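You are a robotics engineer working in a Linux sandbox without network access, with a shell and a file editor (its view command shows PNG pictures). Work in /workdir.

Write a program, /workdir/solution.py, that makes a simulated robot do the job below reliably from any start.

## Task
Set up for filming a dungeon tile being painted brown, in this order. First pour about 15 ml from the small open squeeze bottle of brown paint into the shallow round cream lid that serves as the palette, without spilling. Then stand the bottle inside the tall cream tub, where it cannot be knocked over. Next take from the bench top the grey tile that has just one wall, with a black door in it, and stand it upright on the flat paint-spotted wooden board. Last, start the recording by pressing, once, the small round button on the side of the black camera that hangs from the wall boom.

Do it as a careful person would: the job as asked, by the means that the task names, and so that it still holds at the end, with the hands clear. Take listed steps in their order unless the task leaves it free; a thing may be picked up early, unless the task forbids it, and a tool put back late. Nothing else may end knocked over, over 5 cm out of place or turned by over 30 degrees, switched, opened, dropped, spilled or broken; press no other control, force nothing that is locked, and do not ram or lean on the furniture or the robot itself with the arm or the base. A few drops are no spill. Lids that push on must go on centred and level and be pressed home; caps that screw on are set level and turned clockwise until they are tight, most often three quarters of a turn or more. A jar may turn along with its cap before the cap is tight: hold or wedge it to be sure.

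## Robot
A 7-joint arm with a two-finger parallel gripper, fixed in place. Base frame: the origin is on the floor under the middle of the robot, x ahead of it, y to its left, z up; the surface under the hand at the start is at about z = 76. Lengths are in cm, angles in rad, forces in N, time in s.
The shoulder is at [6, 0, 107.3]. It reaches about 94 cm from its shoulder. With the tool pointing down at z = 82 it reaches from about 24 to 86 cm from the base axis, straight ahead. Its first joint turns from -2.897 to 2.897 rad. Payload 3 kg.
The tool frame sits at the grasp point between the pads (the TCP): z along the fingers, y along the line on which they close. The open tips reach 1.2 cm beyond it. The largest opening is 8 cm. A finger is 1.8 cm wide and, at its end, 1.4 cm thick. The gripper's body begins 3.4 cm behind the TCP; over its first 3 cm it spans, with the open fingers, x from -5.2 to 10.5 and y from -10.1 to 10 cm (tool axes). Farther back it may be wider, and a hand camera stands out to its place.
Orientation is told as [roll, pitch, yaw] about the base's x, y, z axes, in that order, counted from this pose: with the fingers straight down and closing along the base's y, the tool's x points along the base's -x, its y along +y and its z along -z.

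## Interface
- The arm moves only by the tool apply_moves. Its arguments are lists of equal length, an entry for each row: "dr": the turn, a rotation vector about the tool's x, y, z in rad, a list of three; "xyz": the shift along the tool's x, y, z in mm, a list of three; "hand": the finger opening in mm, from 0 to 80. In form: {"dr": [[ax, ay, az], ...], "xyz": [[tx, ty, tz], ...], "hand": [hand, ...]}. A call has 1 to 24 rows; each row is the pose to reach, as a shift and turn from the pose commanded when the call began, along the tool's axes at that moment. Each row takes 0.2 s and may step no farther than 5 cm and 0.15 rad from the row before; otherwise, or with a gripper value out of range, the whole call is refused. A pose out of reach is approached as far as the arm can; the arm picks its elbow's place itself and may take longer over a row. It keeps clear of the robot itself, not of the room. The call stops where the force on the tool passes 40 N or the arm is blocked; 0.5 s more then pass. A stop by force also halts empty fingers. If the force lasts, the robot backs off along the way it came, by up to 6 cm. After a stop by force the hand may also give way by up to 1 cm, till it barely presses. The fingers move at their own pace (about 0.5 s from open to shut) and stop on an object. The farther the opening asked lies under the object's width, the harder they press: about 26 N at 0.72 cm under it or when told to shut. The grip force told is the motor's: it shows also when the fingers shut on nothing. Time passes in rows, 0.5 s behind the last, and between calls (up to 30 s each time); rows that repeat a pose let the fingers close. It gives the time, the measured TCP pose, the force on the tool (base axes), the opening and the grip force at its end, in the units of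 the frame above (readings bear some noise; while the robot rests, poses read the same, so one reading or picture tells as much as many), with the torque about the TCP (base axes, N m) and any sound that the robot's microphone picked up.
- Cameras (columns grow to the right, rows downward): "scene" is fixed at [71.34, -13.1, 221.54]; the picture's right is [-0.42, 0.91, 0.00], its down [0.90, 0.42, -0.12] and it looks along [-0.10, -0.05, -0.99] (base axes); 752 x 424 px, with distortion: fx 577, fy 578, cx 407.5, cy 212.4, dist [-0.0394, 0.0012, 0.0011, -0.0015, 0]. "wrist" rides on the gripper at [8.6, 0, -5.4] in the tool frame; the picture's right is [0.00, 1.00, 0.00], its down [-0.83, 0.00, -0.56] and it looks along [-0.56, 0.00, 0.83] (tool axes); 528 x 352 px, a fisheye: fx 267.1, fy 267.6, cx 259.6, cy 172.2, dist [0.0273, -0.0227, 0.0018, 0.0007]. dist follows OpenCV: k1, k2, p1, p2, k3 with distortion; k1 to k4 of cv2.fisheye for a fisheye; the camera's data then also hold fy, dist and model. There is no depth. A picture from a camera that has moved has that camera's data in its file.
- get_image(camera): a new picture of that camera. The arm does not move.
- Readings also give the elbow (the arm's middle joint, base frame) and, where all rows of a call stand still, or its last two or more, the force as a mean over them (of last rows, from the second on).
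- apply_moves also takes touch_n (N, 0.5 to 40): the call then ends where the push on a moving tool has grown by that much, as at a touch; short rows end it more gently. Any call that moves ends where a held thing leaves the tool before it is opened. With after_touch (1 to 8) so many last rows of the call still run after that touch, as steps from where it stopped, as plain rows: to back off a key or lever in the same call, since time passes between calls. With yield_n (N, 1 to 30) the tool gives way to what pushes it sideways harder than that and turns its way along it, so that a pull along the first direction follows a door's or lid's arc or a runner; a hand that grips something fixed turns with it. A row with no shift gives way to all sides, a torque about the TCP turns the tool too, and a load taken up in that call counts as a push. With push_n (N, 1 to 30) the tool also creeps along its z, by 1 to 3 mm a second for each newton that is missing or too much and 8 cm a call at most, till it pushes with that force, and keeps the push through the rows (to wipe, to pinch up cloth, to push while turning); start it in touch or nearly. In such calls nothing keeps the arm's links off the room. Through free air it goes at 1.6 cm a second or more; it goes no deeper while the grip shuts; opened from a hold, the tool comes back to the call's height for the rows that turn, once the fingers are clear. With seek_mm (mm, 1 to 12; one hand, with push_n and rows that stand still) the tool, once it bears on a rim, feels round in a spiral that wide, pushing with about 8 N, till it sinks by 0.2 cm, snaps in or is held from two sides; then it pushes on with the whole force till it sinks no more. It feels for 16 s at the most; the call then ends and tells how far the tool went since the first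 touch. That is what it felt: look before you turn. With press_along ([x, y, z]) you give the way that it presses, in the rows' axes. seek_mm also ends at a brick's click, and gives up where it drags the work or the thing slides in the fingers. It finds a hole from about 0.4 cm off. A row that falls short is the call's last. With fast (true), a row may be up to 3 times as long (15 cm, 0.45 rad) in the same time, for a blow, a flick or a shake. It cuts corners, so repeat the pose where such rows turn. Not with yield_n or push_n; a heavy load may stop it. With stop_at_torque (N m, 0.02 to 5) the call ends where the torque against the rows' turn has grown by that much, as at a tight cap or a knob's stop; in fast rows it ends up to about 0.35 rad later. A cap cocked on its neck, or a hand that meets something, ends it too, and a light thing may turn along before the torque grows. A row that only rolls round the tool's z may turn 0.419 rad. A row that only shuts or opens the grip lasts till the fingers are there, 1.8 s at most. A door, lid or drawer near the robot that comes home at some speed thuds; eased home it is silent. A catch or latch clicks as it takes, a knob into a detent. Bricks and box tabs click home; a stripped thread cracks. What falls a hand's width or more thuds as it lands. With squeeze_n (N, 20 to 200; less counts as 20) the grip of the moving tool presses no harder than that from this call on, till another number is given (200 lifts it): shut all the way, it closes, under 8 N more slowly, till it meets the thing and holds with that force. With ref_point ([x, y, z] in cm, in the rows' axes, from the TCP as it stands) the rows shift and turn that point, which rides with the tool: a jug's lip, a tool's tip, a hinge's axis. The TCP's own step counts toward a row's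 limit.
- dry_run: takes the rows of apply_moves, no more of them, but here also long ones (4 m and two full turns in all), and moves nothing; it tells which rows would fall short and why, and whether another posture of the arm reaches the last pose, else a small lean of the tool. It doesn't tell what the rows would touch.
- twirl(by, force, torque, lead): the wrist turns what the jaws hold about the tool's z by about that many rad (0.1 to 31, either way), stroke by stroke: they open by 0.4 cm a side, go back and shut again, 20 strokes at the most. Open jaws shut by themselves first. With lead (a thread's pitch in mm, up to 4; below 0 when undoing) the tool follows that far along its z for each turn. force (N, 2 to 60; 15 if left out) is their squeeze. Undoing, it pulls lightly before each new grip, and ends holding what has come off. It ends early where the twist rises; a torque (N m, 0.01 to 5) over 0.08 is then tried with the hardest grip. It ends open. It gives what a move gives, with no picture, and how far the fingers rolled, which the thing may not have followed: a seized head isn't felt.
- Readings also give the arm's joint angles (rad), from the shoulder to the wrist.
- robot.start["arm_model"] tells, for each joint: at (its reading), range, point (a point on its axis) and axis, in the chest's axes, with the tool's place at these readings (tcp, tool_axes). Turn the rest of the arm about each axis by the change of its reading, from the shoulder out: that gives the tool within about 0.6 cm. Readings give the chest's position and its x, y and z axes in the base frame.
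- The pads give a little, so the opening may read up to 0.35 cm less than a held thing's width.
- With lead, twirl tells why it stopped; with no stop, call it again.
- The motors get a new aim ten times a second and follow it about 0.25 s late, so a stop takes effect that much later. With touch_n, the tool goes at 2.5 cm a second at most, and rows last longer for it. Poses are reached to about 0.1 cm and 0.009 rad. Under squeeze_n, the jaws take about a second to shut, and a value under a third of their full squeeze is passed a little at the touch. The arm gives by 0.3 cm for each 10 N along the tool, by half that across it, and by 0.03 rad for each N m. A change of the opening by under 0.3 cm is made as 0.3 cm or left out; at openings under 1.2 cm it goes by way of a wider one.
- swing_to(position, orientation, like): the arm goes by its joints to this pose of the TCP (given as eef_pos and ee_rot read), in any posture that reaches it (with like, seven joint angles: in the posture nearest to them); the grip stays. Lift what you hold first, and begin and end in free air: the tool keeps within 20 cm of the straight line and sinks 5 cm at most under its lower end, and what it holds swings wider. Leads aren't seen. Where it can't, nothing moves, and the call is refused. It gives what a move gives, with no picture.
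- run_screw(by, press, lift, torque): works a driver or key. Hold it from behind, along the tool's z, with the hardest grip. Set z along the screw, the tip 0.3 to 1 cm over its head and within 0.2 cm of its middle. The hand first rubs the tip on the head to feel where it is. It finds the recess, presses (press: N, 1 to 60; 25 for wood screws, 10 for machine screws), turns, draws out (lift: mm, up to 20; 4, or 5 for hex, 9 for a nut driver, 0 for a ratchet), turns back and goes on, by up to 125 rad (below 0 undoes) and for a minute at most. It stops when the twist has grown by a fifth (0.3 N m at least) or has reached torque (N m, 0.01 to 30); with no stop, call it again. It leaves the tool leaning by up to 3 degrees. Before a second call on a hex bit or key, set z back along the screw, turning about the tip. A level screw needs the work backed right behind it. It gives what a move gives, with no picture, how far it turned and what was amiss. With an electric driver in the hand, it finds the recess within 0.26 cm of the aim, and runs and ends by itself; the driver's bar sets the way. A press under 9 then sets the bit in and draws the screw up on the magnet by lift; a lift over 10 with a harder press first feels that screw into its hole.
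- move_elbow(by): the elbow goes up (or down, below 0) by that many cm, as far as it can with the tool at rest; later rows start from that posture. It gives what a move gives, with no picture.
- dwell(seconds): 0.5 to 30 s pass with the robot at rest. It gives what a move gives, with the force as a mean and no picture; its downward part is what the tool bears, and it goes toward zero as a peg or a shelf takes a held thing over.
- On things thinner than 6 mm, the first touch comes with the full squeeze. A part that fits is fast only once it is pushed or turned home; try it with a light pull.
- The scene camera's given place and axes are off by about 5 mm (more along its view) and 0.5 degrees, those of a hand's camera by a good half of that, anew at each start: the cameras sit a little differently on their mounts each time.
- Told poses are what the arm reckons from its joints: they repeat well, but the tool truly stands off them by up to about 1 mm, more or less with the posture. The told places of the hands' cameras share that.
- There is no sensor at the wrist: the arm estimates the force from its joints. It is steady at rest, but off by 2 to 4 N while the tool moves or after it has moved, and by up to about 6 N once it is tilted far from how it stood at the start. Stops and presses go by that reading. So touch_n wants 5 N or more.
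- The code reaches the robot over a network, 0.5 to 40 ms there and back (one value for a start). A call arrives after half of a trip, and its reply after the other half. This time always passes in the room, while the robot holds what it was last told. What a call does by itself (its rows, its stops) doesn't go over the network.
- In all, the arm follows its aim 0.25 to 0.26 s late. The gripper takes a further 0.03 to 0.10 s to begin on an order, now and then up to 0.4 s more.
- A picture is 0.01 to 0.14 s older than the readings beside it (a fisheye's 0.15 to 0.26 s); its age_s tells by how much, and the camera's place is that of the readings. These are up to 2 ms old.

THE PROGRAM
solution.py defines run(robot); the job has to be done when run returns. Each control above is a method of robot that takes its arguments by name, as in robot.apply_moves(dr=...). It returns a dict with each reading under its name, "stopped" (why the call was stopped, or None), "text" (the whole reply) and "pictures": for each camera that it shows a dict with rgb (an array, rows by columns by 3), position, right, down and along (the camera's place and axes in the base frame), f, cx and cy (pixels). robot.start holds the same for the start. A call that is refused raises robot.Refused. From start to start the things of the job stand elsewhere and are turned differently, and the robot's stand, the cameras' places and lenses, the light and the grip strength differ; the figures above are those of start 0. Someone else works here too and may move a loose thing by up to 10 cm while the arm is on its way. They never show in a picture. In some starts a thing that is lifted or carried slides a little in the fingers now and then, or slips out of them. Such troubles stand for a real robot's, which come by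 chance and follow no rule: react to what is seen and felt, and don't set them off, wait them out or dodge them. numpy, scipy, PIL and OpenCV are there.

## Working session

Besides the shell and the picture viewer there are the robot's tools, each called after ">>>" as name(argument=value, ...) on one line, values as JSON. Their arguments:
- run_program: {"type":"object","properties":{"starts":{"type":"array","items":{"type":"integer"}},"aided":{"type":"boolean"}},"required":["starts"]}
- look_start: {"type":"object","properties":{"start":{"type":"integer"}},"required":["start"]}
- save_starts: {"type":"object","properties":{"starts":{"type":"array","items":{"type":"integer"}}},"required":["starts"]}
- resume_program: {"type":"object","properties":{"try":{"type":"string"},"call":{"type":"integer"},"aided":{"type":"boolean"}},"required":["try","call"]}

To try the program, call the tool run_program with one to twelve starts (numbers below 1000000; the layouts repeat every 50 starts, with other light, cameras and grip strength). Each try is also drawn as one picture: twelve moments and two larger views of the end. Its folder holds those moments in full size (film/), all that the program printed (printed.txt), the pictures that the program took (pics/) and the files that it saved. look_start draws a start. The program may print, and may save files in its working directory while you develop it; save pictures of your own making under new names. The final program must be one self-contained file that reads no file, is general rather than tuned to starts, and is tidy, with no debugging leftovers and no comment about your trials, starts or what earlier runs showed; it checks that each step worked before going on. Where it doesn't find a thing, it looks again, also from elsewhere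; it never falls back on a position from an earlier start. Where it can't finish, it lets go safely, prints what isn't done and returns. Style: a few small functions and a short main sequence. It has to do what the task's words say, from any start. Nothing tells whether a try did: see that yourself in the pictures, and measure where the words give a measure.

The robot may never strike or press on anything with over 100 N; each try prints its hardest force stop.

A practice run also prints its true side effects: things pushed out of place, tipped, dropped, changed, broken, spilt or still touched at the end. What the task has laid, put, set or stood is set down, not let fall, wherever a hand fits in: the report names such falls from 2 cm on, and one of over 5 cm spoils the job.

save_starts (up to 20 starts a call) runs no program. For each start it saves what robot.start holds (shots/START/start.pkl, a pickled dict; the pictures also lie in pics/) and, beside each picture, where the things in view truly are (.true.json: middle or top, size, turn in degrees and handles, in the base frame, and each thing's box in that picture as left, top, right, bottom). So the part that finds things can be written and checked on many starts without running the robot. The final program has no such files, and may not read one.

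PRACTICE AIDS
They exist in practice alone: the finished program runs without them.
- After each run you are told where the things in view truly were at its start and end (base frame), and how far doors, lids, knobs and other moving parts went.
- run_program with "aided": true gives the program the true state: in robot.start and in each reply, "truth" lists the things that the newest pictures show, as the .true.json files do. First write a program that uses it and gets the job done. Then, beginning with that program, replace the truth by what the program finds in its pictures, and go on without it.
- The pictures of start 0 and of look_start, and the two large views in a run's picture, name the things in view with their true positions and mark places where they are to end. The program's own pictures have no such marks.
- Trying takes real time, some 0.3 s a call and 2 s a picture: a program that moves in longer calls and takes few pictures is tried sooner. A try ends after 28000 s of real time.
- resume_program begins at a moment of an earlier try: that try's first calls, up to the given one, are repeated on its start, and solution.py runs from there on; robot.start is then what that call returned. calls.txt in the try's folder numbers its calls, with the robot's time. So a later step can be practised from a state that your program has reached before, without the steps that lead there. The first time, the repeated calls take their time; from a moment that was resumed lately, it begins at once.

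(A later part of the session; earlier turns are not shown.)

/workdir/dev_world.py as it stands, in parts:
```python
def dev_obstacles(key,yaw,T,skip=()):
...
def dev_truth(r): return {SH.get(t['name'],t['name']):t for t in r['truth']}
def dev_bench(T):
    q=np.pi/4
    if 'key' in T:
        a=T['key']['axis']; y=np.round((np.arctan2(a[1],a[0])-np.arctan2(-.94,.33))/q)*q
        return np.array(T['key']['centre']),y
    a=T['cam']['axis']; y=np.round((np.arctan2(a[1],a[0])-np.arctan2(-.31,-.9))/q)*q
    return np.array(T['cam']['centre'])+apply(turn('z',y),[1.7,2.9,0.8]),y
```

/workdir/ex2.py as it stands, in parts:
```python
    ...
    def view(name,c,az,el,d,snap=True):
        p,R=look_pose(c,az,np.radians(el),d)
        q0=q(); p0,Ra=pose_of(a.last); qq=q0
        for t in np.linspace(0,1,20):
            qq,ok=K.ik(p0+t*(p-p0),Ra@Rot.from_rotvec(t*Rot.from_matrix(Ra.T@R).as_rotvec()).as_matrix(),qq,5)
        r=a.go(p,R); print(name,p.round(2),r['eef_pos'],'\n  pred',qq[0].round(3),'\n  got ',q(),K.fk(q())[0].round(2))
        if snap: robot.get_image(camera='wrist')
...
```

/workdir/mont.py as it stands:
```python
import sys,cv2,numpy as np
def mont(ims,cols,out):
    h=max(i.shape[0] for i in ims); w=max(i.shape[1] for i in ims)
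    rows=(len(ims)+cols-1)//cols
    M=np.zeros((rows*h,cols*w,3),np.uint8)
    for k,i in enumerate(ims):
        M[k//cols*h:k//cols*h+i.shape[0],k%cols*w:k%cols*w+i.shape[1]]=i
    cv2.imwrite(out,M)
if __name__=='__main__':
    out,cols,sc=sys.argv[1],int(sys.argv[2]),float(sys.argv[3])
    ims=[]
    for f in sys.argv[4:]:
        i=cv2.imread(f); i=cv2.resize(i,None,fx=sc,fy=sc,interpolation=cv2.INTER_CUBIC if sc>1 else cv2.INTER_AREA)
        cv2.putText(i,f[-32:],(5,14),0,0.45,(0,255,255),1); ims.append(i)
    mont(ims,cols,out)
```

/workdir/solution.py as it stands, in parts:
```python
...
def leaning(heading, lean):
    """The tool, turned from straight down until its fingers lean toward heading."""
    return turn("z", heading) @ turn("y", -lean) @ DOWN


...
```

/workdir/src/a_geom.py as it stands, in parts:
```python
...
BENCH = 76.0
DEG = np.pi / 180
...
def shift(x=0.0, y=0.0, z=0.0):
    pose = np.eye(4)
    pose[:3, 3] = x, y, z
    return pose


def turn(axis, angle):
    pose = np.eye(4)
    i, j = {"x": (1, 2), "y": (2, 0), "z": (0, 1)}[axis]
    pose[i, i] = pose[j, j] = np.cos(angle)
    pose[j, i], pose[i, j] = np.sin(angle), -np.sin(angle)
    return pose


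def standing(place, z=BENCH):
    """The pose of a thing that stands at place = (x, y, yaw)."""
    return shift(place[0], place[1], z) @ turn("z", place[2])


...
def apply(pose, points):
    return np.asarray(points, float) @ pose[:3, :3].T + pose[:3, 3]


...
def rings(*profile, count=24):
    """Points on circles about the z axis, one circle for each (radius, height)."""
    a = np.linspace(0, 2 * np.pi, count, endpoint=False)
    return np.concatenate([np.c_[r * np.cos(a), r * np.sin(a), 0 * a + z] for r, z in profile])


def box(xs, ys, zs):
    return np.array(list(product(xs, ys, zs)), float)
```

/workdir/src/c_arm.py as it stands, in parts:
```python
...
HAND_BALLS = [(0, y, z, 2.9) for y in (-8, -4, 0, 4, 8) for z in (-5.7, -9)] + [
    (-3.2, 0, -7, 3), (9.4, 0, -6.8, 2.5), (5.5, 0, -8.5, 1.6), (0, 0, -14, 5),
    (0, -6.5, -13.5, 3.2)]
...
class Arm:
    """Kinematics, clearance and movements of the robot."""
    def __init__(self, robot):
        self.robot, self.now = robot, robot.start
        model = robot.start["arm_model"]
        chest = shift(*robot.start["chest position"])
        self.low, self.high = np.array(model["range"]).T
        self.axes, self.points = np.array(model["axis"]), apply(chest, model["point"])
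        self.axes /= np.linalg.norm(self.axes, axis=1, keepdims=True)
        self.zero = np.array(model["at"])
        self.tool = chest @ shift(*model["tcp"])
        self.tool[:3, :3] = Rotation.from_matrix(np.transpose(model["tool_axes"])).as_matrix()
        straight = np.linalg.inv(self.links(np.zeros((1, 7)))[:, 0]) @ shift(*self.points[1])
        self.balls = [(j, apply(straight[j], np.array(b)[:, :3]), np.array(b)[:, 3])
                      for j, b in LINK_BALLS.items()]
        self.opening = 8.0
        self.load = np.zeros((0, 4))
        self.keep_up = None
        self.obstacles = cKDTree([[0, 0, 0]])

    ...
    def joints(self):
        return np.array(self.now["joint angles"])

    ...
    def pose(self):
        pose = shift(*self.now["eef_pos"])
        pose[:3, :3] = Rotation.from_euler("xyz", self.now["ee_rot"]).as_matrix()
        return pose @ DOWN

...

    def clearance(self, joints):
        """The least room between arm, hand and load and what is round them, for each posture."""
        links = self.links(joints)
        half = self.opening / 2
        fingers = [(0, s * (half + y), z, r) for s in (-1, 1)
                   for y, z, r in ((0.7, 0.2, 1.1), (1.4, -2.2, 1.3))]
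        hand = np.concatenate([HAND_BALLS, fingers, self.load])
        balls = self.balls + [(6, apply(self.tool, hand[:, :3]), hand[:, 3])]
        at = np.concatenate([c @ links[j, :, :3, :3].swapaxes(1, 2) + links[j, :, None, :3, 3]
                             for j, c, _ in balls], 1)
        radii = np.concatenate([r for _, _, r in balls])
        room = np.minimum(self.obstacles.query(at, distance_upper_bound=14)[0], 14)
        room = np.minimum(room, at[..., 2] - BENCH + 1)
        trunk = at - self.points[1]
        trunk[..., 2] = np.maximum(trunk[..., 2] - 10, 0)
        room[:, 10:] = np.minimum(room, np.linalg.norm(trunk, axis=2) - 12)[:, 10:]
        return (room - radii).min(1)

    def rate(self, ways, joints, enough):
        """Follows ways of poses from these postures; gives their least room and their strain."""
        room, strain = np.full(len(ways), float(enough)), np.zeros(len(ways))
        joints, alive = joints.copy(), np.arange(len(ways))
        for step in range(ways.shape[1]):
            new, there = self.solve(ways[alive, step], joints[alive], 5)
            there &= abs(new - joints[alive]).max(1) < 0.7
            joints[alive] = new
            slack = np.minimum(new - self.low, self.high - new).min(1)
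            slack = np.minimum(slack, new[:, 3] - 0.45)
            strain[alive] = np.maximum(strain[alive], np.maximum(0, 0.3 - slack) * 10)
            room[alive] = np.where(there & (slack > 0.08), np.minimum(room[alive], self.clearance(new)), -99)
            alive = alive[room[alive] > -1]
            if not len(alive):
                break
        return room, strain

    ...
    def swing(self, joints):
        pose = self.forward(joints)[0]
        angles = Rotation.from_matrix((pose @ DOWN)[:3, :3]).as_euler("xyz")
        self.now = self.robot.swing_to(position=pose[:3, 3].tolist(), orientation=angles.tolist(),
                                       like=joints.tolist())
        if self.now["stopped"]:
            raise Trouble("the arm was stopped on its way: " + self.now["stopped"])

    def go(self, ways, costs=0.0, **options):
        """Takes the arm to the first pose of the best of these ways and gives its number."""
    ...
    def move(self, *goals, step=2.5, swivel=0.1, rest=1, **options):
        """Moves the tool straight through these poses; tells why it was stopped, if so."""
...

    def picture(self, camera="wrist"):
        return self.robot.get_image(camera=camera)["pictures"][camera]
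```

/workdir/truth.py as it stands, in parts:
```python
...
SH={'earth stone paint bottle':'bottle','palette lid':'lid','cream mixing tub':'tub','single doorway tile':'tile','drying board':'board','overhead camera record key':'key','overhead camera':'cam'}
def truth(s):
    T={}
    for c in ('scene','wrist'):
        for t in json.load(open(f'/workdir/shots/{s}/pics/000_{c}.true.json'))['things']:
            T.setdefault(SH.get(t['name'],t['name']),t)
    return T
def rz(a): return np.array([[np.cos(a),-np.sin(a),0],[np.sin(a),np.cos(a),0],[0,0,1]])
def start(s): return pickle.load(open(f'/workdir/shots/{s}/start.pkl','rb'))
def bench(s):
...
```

View /workdir/v/a.png

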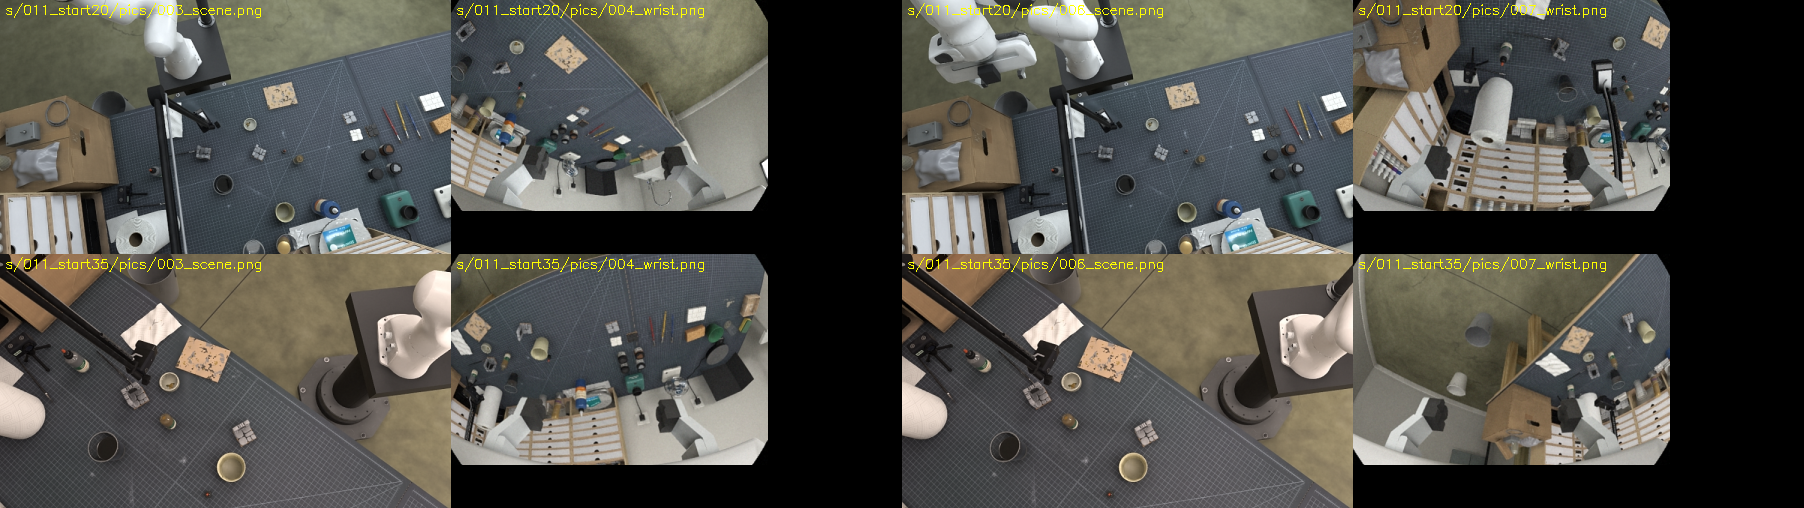

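```bash
cd /workdir; cat > src/b_sight.py <<'E'

# ---------------------------------------------------------------- the things

def ball(centre, radius):
    return rings(*[(radius * np.sin(a), radius * np.cos(a)) for a in (0.4, 1, 1.57, 2.14, 2.74)],
                 count=10) + centre


def rod(a, b, radius, pieces):
    ends = np.linspace(a, b, pieces + 1)
    return [np.r_[ball(p, radius), ball(q, radius)] for p, q in zip(ends, ends[1:])]


# Lightness, warmth and greenness against the cutting mat (log units): middle and spread.
COLOURS = {
    "mat": ((0.05, 0, 0), (0.35, 0.04, 0.04)),
    "floor": ((0.1, 0.37, 0.18), (0.3, 0.04, 0.035)),
    "black": ((-0.85, 0.13, 0), (0.27, 0.09, 0.07)),
    "grey": ((0.45, 0.13, 0), (0.3, 0.035, 0.035)),
    "ivory": ((0.5, 0.27, 0.09), (0.4, 0.05, 0.04)),
    "cream": ((0.4, 0.39, 0.18), (0.45, 0.06, 0.045)),
    "tan": ((0.7, 0.46, 0.05), (0.25, 0.09, 0.04)),
    "brown": ((0.1, 0.55, 0.13), (0.35, 0.11, 0.06)),
    "green": ((-0.1, -0.1, 0.5), (0.4, 0.2, 0.2)),
}
BOTTLE_HEIGHT, BOTTLE_RADIUS, MOUTH_RADIUS = 10.1, 1.6, 0.55
LID_HEIGHT, LID_RADIUS, LID_BORE, LID_FLOOR = 1.8, 2.92, 2.55, 0.2
TUB_HEIGHT, TUB_FLOOR, BOARD_HEIGHT = 8.0, 0.4, 0.6
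TILE_HEIGHT, WALL_MIDDLE = 5.9, 1.85
BUTTON = np.array([-2.9, 2.3, 27.5])  # on the camera's side; it is pressed along the camera's x

# Each thing is a list of convex parts (colours, points); later parts hide earlier ones.
FLOOR_PART = ("grey", box((-2.55, 2.55), (-2.55, 2.55), (0.2, 0.85)))
WALL_PARTS = [("grey", box((1.15, 2.55), (-2.55, 2.55), (0.8, 5.8))),
              ("black", box([WALL_MIDDLE], (-1.1, 1.1), (1.3, 4.3)))]
CAMERA_BODY = apply(shift(z=26.8) @ turn("x", 17 * DEG), box((-2.7, 2.7), (-4.3, 4.0), (-1.6, 1.6)))
SHAPES = {
    "bottle": [("brown", rings((1.6, 0.1), (1.6, 8), (0.65, 9))),
               ("brown", rings((0.62, 9), (0.62, 10.1))),
               ("brown green ivory", rings((1.6, 0.5), (1.6, 4.7)))],
    "lid": [("ivory", rings((2.92, 0), (2.92, 1.8))), ("ivory brown", rings((2.5, 1.8)))],
    "tub": [("cream", rings((3.1, 0), (3.65, 8)))],
    "board": [("tan", box(np.linspace(-7, 7, 5), np.linspace(-5.5, 5.5, 5), (0, 0.6)))],
    "tile": [FLOOR_PART] + WALL_PARTS,
    "floor tile": [FLOOR_PART],
    "corner tile": [FLOOR_PART] + [(c, apply(turn("z", a), p)) for c, p in WALL_PARTS for a in (0, np.pi / 2)],
    "camera": [("black", part) for part in
               [CAMERA_BODY, ball((-3.9, 4.9, 27.7), 1.2), ball((0, 1.1, 25), 1.2)]
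               + rod((-0.3, 2.7, 30), (2.7, 5.5, 69), 1.1, 3) + rod((2.7, 5.5, 69), (12.8, 33, 74), 1.1, 2)],
}
# For a first search: the colour, (radius, height) of rings inside the thing and of rings beside it.
PROBES = {
    "bottle": ("brown", [(0.5, 5), (0.5, 6.5), (0.5, 8)], [(3.5, 6.5)]),
    "lid": ("ivory", [(2.5, 1.8), (1.8, 1)], [(4.3, 1)]),
    "tub": ("cream", [(3.2, 8), (2.5, 4), (2.5, 1)], [(6, 4)]),
    "board": ("tan", [(2.5, 0.6), (4.8, 0.6)], [(10, 0.6)]),
    "tile": ("grey", [(0.8, 0.9), (2, 0.9), (1.8, 3)], [(5, 0.9)]),
    "camera": ("black", [(1, 27), (2.2, 27)], [(7.5, 27)]),
}
ROUND = ("bottle", "lid", "tub")


# ---------------------------------------------------------------- seeing

class View:
    """A picture, its colours measured against the mat, and the pixels that the robot hides."""

    def __init__(self, picture, robot_balls):
        self.camera, self.eye = picture, np.array(picture["position"])
        self.axes = np.array([picture["right"], picture["down"], picture["along"]])
        self.rgb = picture["rgb"].astype(np.float32)
        red, green, blue = cv2.split(np.log(cv2.GaussianBlur(self.rgb, (0, 0), 0.8) + 8))
        self.tint = np.dstack([(red + green + blue) / 3, red - blue, 2 * green - red - blue])
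        self.open = np.ones(red.shape, np.float32)
        for *centre, radius in robot_balls:
            if (centre - self.eye) @ self.axes[2] > radius:
                cv2.fillConvexPoly(self.open, self.outline(ball(centre, radius * 1.1 + 0.3)), 0, shift=4)
        self.open[cv2.dilate(self.rgb.max(2), np.ones((9, 9))) < 8] = 0
        tints = cv2.blur(self.tint, (5, 5))[self.open > 0][::7]
        mat = np.median(tints[tints[:, 1] <= np.percentile(tints[:, 1], 15)], 0)
        for _ in range(3):
            mat = np.median(tints[(abs(tints - mat) < (0.5, 0.1, 0.1)).all(1)], 0)
        self.tint -= mat
        self.maps = {}

    def project(self, points):
        x, y, z = np.moveaxis((np.asarray(points) - self.eye) @ self.axes.T, -1, 0)
        k = self.camera["dist"]
        if self.camera["model"] == "fisheye":
            side = np.hypot(x, y) + 1e-9
            angle = np.minimum(np.arctan2(side, z), 1.5)
            scale = angle * np.polyval([*k[::-1], 1], angle ** 2) / side
            u, v = x * scale, y * scale
        else:
            x, y = np.clip([x, y] / np.maximum(z, 1), -2, 2)
            rr = x * x + y * y
            scale = np.polyval([k[4], k[1], k[0], 1], rr)
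            u = x * scale + 2 * k[2] * x * y + k[3] * (rr + 2 * x * x)
            v = y * scale + 2 * k[3] * x * y + k[2] * (rr + 2 * y * y)
        return np.stack([self.camera["f"] * u + self.camera["cx"],
                         self.camera["fy"] * v + self.camera["cy"]], -1).astype(np.float32)

    def outline(self, points):
        """The convex outline of points, in sixteenths of a pixel."""
        return (cv2.convexHull(self.project(points))[:, 0] * 16).round().astype(np.int32)

    def sample(self, image, points):
        """What an image of this view holds at a two-dimensional array of points (0 outside)."""
        return cv2.remap(image, self.project(points), None, cv2.INTER_LINEAR)

    def fitness(self, colour):
        middle, spread = np.float32(COLOURS[colour])
        return np.exp(-0.5 * (((self.tint - middle) / spread) ** 2).sum(2))

    def shows(self, colours):
        """For each pixel +1 where it has one of these colours, -1 where not, 0 where hidden."""
        if colours not in self.maps:
            own = sum(self.fitness(colour) for colour in colours.split())
            other = 0.02 + (0 if "mat" in colours else self.fitness("mat"))
            self.maps[colours] = (own - other) / (own + other) * self.open
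        return self.maps[colours]

    def match(self, shape, pose, rim=0):
        """How well a shape at a pose explains the picture: (evidence, area) in square cm.

        With rim, a band that wide round the shape must not have its colour."""
        outlines = [self.outline(apply(pose, points)) for _, points in shape]
        pixel = np.linalg.norm(apply(pose, shape[0][1]).mean(0) - self.eye) / self.camera["f"]
        band, corners = int(np.ceil(rim / pixel)), np.concatenate(outlines) // 16
        low = np.maximum(corners.min(0) - band - 2, 0)
        high = np.minimum(corners.max(0) + band + 3, self.open.shape[::-1])
        if (high <= low).any():
            return np.zeros(2)
        window = np.s_[low[1]:high[1], low[0]:high[0]]
        votes, cover = np.zeros((2, *self.open[window].shape), np.float32)
        for (colours, _), outline in zip(shape, outlines):
            part = cv2.fillConvexPoly(np.zeros(votes.shape, np.uint8), outline - 16 * low, 255,
                                      cv2.LINE_AA, 4) * np.float32(1 / 255)
            votes += part * (self.shows(colours)[window] - votes)
            cover += part * (1 - cover)
        if band:
            beside = cv2.dilate(cover, np.ones((2 * band + 1,) * 2)) - cover
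            votes -= beside * np.maximum(self.shows(shape[0][0])[window], 0)
        return np.array([votes.sum(), (cover * self.open[window]).sum()]) * pixel ** 2


def climb(score, start, steps, halvings):
    """Pattern search for the highest score near start."""
    best, top, steps = np.array(start, float), score(start), np.array(steps, float)
    for _ in range(halvings):
        for _ in range(12):
            before = top
            for step in np.diag(steps)[steps > 0]:
                for trial in (best + step, best - step):
                    value = score(trial)
                    if value > top:
                        best, top = trial, value
                        break
            if top == before:
                break
        steps /= 2
    return best, top


def fit(name, views, place, any_yaw=True, halvings=4):
    """The place near this one where the thing fits best, its evidence and its quality (up to 1)."""
    def total(trial, rim=0):
        return sum(view.match(SHAPES[name], standing(trial), rim) for view in views)

    def score(trial):
        return total(trial)[0]

    steps = (0.8, 0.8, 0 if name in ROUND else 0.2)
    starts = [place]
    if any_yaw and name not in ROUND:
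        starts = sorted(([*place[:2], yaw] for yaw in np.arange(0, 360, 15) * DEG), key=score)[-4:]
    place = max((climb(score, start, steps, 1) for start in starts), key=lambda found: found[1])[0]
    place, evidence = climb(score, place, np.array(steps) / 2, halvings)
    votes, area = total(place, 0.8)
    return place, evidence, votes / (area + 3)


def grid(middle, reach, cell):
    line = np.arange(-reach, reach + cell / 2, cell)
    return np.stack(np.meshgrid(middle[0] + line, middle[1] + line, [BENCH], indexing="ij"), -1)[:, :, 0]


def candidates(name, views, middle, reach, count):
    """The places round middle that look most like the thing by colour and size."""
    colour, inside, beside = PROBES[name]
    cell = 0.5
    cells = grid(middle, reach + 10, cell)
    score = 0
    for probes, sign in ((inside, 1), (beside, -1)):
        for radius, height in probes:
            layer = sum(view.sample(view.shows(colour), cells + (0, 0, height)) for view in views)
            seen = sum(view.sample(view.open, cells + (0, 0, height)) for view in views)
            size = int(round(radius / cell))
            ring = cv2.circle(np.zeros((2 * size + 1,) * 2, np.float32), (size, size), size, 1)
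            score += sign / len(probes) * cv2.filter2D(layer / (seen + 0.3), -1, ring / ring.sum())
    score[np.linalg.norm(cells[..., :2] - middle[:2], axis=2) > reach] = -9
    score[abs(np.linalg.norm(cells[..., :2], axis=2) - 68) > 38] = -9
    peaks = (score == cv2.dilate(score, np.ones((11, 11)))) & (score > 0.25)
    return cells[peaks][np.argsort(-score[peaks])[:count]] * (1, 1, 0)


def find(name, views, middle, reach, count=5):
    """Fits the thing at its likeliest places; gives (quality, place)s, the best first."""
    found = []
    for spot in candidates(name, views, middle, reach, count):
        place, evidence, quality = fit(name, views, spot, halvings=2)
        if name == "tile":
            rival = max(fit(other, views, spot, halvings=2)[1] for other in ("floor tile", "corner tile"))
            quality = min(quality, 2 * (evidence - rival) / (abs(evidence) + 1) + 0.3)
        found.append((quality, place))
    return sorted(found, key=lambda entry: -entry[0])

E
python3 - <<'E'
import re
s=open('/workdir/src/c_arm.py').read()
old=s[s.index('    def clearance(self, joints):'):s.index('    def rate(')]
new='''    def body(self, joints):
        """The balls round arm, hand and load: their centres for each posture, and their radii."""
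        links = self.links(joints)
        fingers = [(0, side * (self.opening / 2 + y), z, r) for side in (-1, 1)
                   for y, z, r in ((0.7, 0.2, 1.1), (1.4, -2.2, 1.3))]
        hand = np.concatenate([HAND_BALLS, fingers, self.load])
        balls = self.balls + [(6, apply(self.tool, hand[:, :3]), hand[:, 3])]
        centres = [c @ links[j, :, :3, :3].swapaxes(1, 2) + links[j, :, None, :3, 3] for j, c, _ in balls]
        return np.concatenate(centres, 1), np.concatenate([r for _, _, r in balls])

    def clearance(self, joints):
        """The least room between the balls and the obstacles, the bench or the robot's trunk."""
        centres, radii = self.body(joints)
        room = np.minimum(self.obstacles.query(centres, distance_upper_bound=12)[0], 12)
        room = np.minimum(room, centres[..., 2] - BENCH + 1)
        trunk = centres[:, 10:] - self.points[1]
        trunk[..., 2] = np.maximum(trunk[..., 2] - 10, 0)
        room[:, 10:] = np.minimum(room[:, 10:], np.linalg.norm(trunk, axis=2) - 12)
        return (room - radii).min(1)

'''
s=s.replace(old,new)
s=s[:s.index('    def picture(')]+'''    def view(self, picture):
        centres, radii = self.body(self.joints[None])
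        return View(picture, np.c_[centres[0], radii])

    def look(self, camera="wrist"):
        return self.view(self.robot.get_image(camera=camera)["pictures"][camera])

'''
open('/workdir/src/c_arm.py','w').write(s)
E
cat > lib.py <<'E'
import glob,types,pickle,json,time,sys
for f in sorted(glob.glob('/workdir/src/[a-y]_*.py')): exec(compile(open(f).read(),f,'exec'))
from truth import truth,bench,start,rz,SH
import vis
def fake(st): return types.SimpleNamespace(start=st)
def draw(view,name,place,im=None,z=BENCH,col=(255,0,255)):
    im=view.camera['rgb'].copy() if im is None else im
    for c,p in SHAPES[name]: cv2.polylines(im,[view.outline(apply(standing(place,z),p))],True,col,1,cv2.LINE_AA,4)
    return im
def wrap(a,p=360): return (a+p/2)%p-p/2
def true_place(s,n):
    if n=='camera':
        b=bench(s)
        if b is None: return None
        y=b[1]+np.arctan2(-.94,.33); return np.array([*(b[0]-rz(y)@BUTTON)[:2],y])
    t=truth(s)[n]; return np.array([*t['centre'][:2],t['yaw']*DEG])
E
cat > t1.py <<'E'
from lib import *
names=sys.argv[1].split(',')
for s in eval(sys.argv[2]):
    st=start(s); arm=Arm(fake(st)); V=[arm.view(st['pictures'][c]) for c in ('scene','wrist')]
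    mid=V[0].eye+V[0].axes[2]*(BENCH-V[0].eye[2])/V[0].axes[2,2]; o=f'{s:2d}'
    for n in names:
        t0=time.time(); F=find(n,V,mid,70); tp=true_place(s,n)
        if not F: o+=f' | {n} none'; continue
        q,p=F[0]; e=np.linalg.norm(p[:2]-tp[:2]) if tp is not None else -1
        o+=f" | {n} {q:.2f}/{F[1][0] if len(F)>1 else -1:.2f} e{e:.1f}{'!!' if e>2.5 else ''}"
        if n not in ROUND: o+=f" y{wrap((p[2]-(tp[2] if tp is not None else 0))/DEG,180 if n=='board' else 360):.0f}"
    print(o,flush=True)
E
export OMP_NUM_THREADS=1 OPENBLAS_NUM_THREADS=1; time python3 t1.py camera,bottle,lid,tub,board,tile "range(12)"
```

```text
 0 | camera 0.27/0.26 e1.1 y-4 | bottle 0.48/0.23 e1.1 | lid 0.43/0.38 e1.4 | tub 0.60/0.58 e1.1 | board 0.64/0.40 e1.3 y3 | tile 0.34/0.08 e0.9 y84
 1 | camera 0.30/0.13 e51.7!! y67 | bottle 0.52/0.12 e0.4 | lid 0.62/0.41 e0.5 | tub 0.70/0.47 e0.4 | board 0.72/-0.78 e0.6 y1 | tile 0.40/0.01 e0.4 y91
 2 | camera 0.01/-0.14 e53.5!! y61 | bottle 0.39/0.36 e0.1 | lid 0.47/0.31 e0.6 | tub 0.57/0.48 e0.5 | board 0.74/0.45 e0.3 y-0 | tile 0.37/-0.10 e42.5!! y-94
 3 | camera 0.36/0.35 e-1.0 y-34 | bottle 0.51/0.20 e0.3 | lid 0.58/0.41 e0.4 | tub 0.72/0.53 e0.5 | board 0.74/0.20 e0.6 y0 | tile 0.49/0.06 e0.8 y96
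 4 | camera 0.35/0.05 e-1.0 y-38 | bottle 0.36/0.14 e0.6 | lid 0.49/0.37 e0.9 | tub 0.54/0.51 e0.6 | board 0.72/0.02 e1.0 y0 | tile 0.21/0.20 e0.5 y79
 5 | camera 0.00/-0.00 e42.5!! y74 | bottle 0.54/0.17 e0.5 | lid 0.62/0.32 e0.5 | tub 0.69/0.56 e0.7 | board 0.78/0.65 e0.7 y2 | tile 0.39/0.25 e50.4!! y-174
 6 | camera 0.46/0.14 e1.4 y-16 | bottle 0.39/0.25 e1.0 | lid 0.33/0.30 e1.1 | tub 0.62/0.50 e2.0 | board 0.80/0.00 e2.0 y-1 | tile 0.22/0.19 e29.1!! y176
 7 | camera 0.06/-0.14 e1.0 y-4 | bottle 0.51/0.26 e0.6 | lid 0.56/0.36 e0.6 | tub 0.45/0.45 e49.3!! | board 0.72/0.00 e0.4 y2 | tile 0.47/0.21 e0.4 y91
 8 | camera 0.27/-0.10 e0.3 y-4 | bottle 0.32/0.23 e0.1 | lid 0.57/0.42 e0.7 | tub 0.70/0.55 e93.6!! | board 0.66/0.00 e0.4 y1 | tile 0.10/0.06 e72.1!! y-29
 9 | camera 0.36/-0.17 e0.1 y-4 | bottle 0.55/0.28 e0.3 | lid 0.68/0.40 e0.2 | tub 0.80/0.53 e0.5 | board 0.81/0.00 e0.4 y2 | tile 0.41/0.30 e45.4!! y27
10 | camera 0.36/0.04 e0.6 y-4 | bottle 0.43/0.31 e1.0 | lid 0.50/0.38 e0.6 | tub 0.66/0.46 e0.6 | board 0.75/0.21 e0.8 y-2 | tile 0.44/0.28 e1.0 y96
11 | camera 0.45/-0.21 e0.3 y3 | bottle 0.51/0.35 e0.2 | lid 0.70/0.35 e0.0 | tub 0.75/0.45 e0.6 | board 0.79/0.28 e0.2 y2 | tile 0.49/0.37 e0.3 y95
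real	0m34.157s
user	0m33.919s
sys	0m0.863s
```

```bash
cd /workdir; cat > t2.py <<'E'
from lib import *
from mont import mont
ims=[]
def crop(v,name,pl,z,half=60,sc=3,cls=None):
    uv=v.project([pl[0],pl[1],z]).round().astype(int)
    im=cv2.copyMakeBorder(v.camera['rgb'],200,200,200,200,0)[max(0,uv[1]+200-half):uv[1]+200+half,max(0,uv[0]+200-half):uv[0]+200+half]
    m=cv2.copyMakeBorder(((v.shows(cls)+1)*127).astype(np.uint8),200,200,200,200,0)[max(0,uv[1]+200-half):uv[1]+200+half,max(0,uv[0]+200-half):uv[0]+200+half]
    if im.shape[:2]!=(2*half,2*half): return []
    out=[]
    for i in (im,np.dstack([m]*3)):
        i=cv2.resize(i,None,fx=sc,fy=sc,interpolation=cv2.INTER_CUBIC)
        for c,p in SHAPES[name]:
            o=((v.outline(apply(standing(pl),p))/16-uv+half+0.5)*sc*16).astype(np.int32); cv2.polylines(i,[o],True,(255,0,255),1,cv2.LINE_AA,4)
        out.append(i[...,::-1])
    return out
if __name__=='__main__':
    for s in (1,2,5,7):
        st=start(s); arm=Arm(fake(st))
        for c in ('scene','wrist'):
            v=arm.view(st['pictures'][c]); ims+=crop(v,'camera',true_place(s,'camera'),105,80,2.4,'black')
    mont(ims,4,'v/a.png')
E
python3 t2.py
```

```text
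(no output)
```

View /workdir/v/a.png

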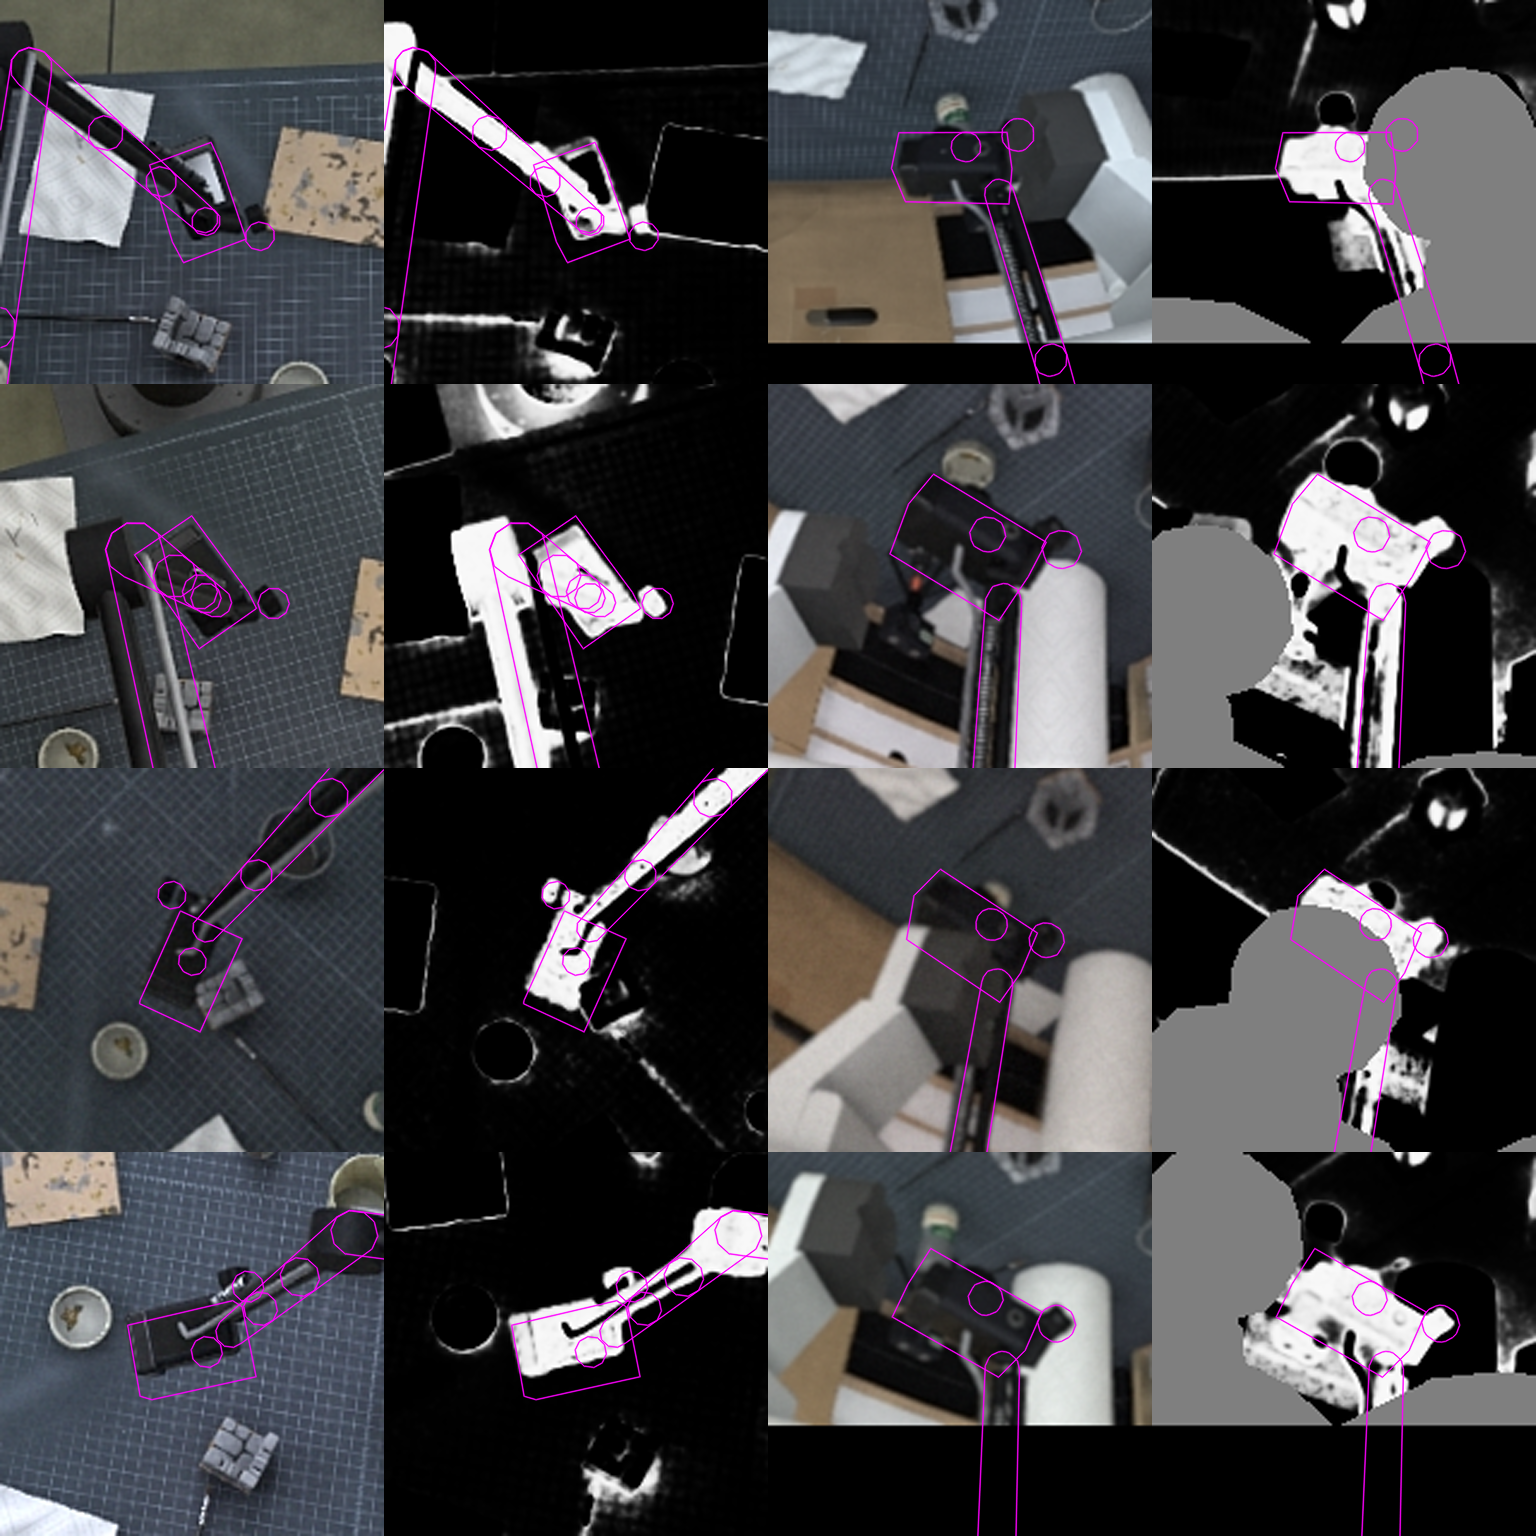

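```bash
cd /workdir; python3 - <<'E'
s=open('/workdir/src/c_arm.py').read()
s=s.replace('''        self.opening = 8.0
''','''        wrist = robot.start["pictures"]["wrist"]
        self.eye = apply(np.linalg.inv(self.pose), wrist["position"])
        self.sight = self.pose[:3, :3].T @ wrist["along"]
        self.opening = 8.0
''')
s=s.replace('''    def view(self, picture):''','''    def gaze(self, target, heading, dip, distance, aside=0.0):
        """The tool pose at which the hand camera looks down at target, turned aside by so much."""
        lean = np.pi / 2 - dip - np.arccos(self.sight[2])
        eye = shift(*target) @ turn("z", heading) @ turn("y", dip) @ shift(-distance)
        return shift(*eye[:3, 3]) @ leaning(heading + aside, lean) @ shift(*-self.eye)

    def view(self, picture):''')
open('/workdir/src/c_arm.py','w').write(s)
E
cat > ex8.py <<'E'
import pickle,time
def run(robot):
    arm=Arm(robot); log=[]; T=dev_truth(robot.start); key,yaw=dev_bench(T)
    def snap(n,c='wrist'):
        r=robot.get_image(camera=c); log.append((n,arm.now,r))
    s=robot.start['pictures']['scene']
    mid=s['position']+s['along']*(BENCH-s['position'][2])/s['along'][2]
    az=np.arctan2(mid[1],mid[0])
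    p=arm.pose; p[:2,3]*=32/np.linalg.norm(p[:2,3]); p[2,3]=124
    arm.move(p,step=4)
    for d in sorted((-0.7,0.7),key=lambda d:abs(az+d-arm.joints[0])):
        q=np.array([az+d,-0.85,0,2.3,0,1.45,1.4*d]); arm.swing(q); snap('s','scene'); snap('w')
    arm.obstacles=dev_obstacles(key,yaw,T)
    hs=np.arange(0,360,20)*DEG
    try:
        for n,h in (('board',0),('lid',1),('tile',2.5),('tub',4),('bottle',5)):
            c=[*T[n]['centre'][:2],BENCH+h]
            C=list(product(hs,(50,65),(26,32)))
            arm.go([[arm.gaze(c,h,e*DEG,d)] for h,e,d in C],[(e-50)/30+(d-26)/6 for h,e,d in C],need=2); snap(n)
        b=T['bottle']['centre']; G=shift(0,0,7.5)@leaning(0,45*DEG)
        arm.obstacles=dev_obstacles(key,yaw,T,['bottle'])
        ways=[[standing([b[0],b[1],h])@shift(-d*.9,0,d*.45)@G for d in (10,7,4,0)] for h in hs]
        k=arm.go(ways); snap('pregrasp')
        arm.obstacles=dev_obstacles(key,yaw,T)
        h0=yaw+np.arctan2(-.94,.33)
        C=list(product((-30,-15,0,15,30),(0,15,30),(20,)))
        arm.go([[arm.gaze(key,h0+h*DEG,e*DEG,d)] for h,e,d in C],[abs(h)/15+abs(e-10)/20 for h,e,d in C],need=2); snap('key')
    except Trouble as e: print(e)
    pickle.dump((robot.start,log),open('log.pkl','wb'))
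E
cat src/[a-c]_*.py dev_world.py ex8.py > solution.py
```

```text
(no output)
```

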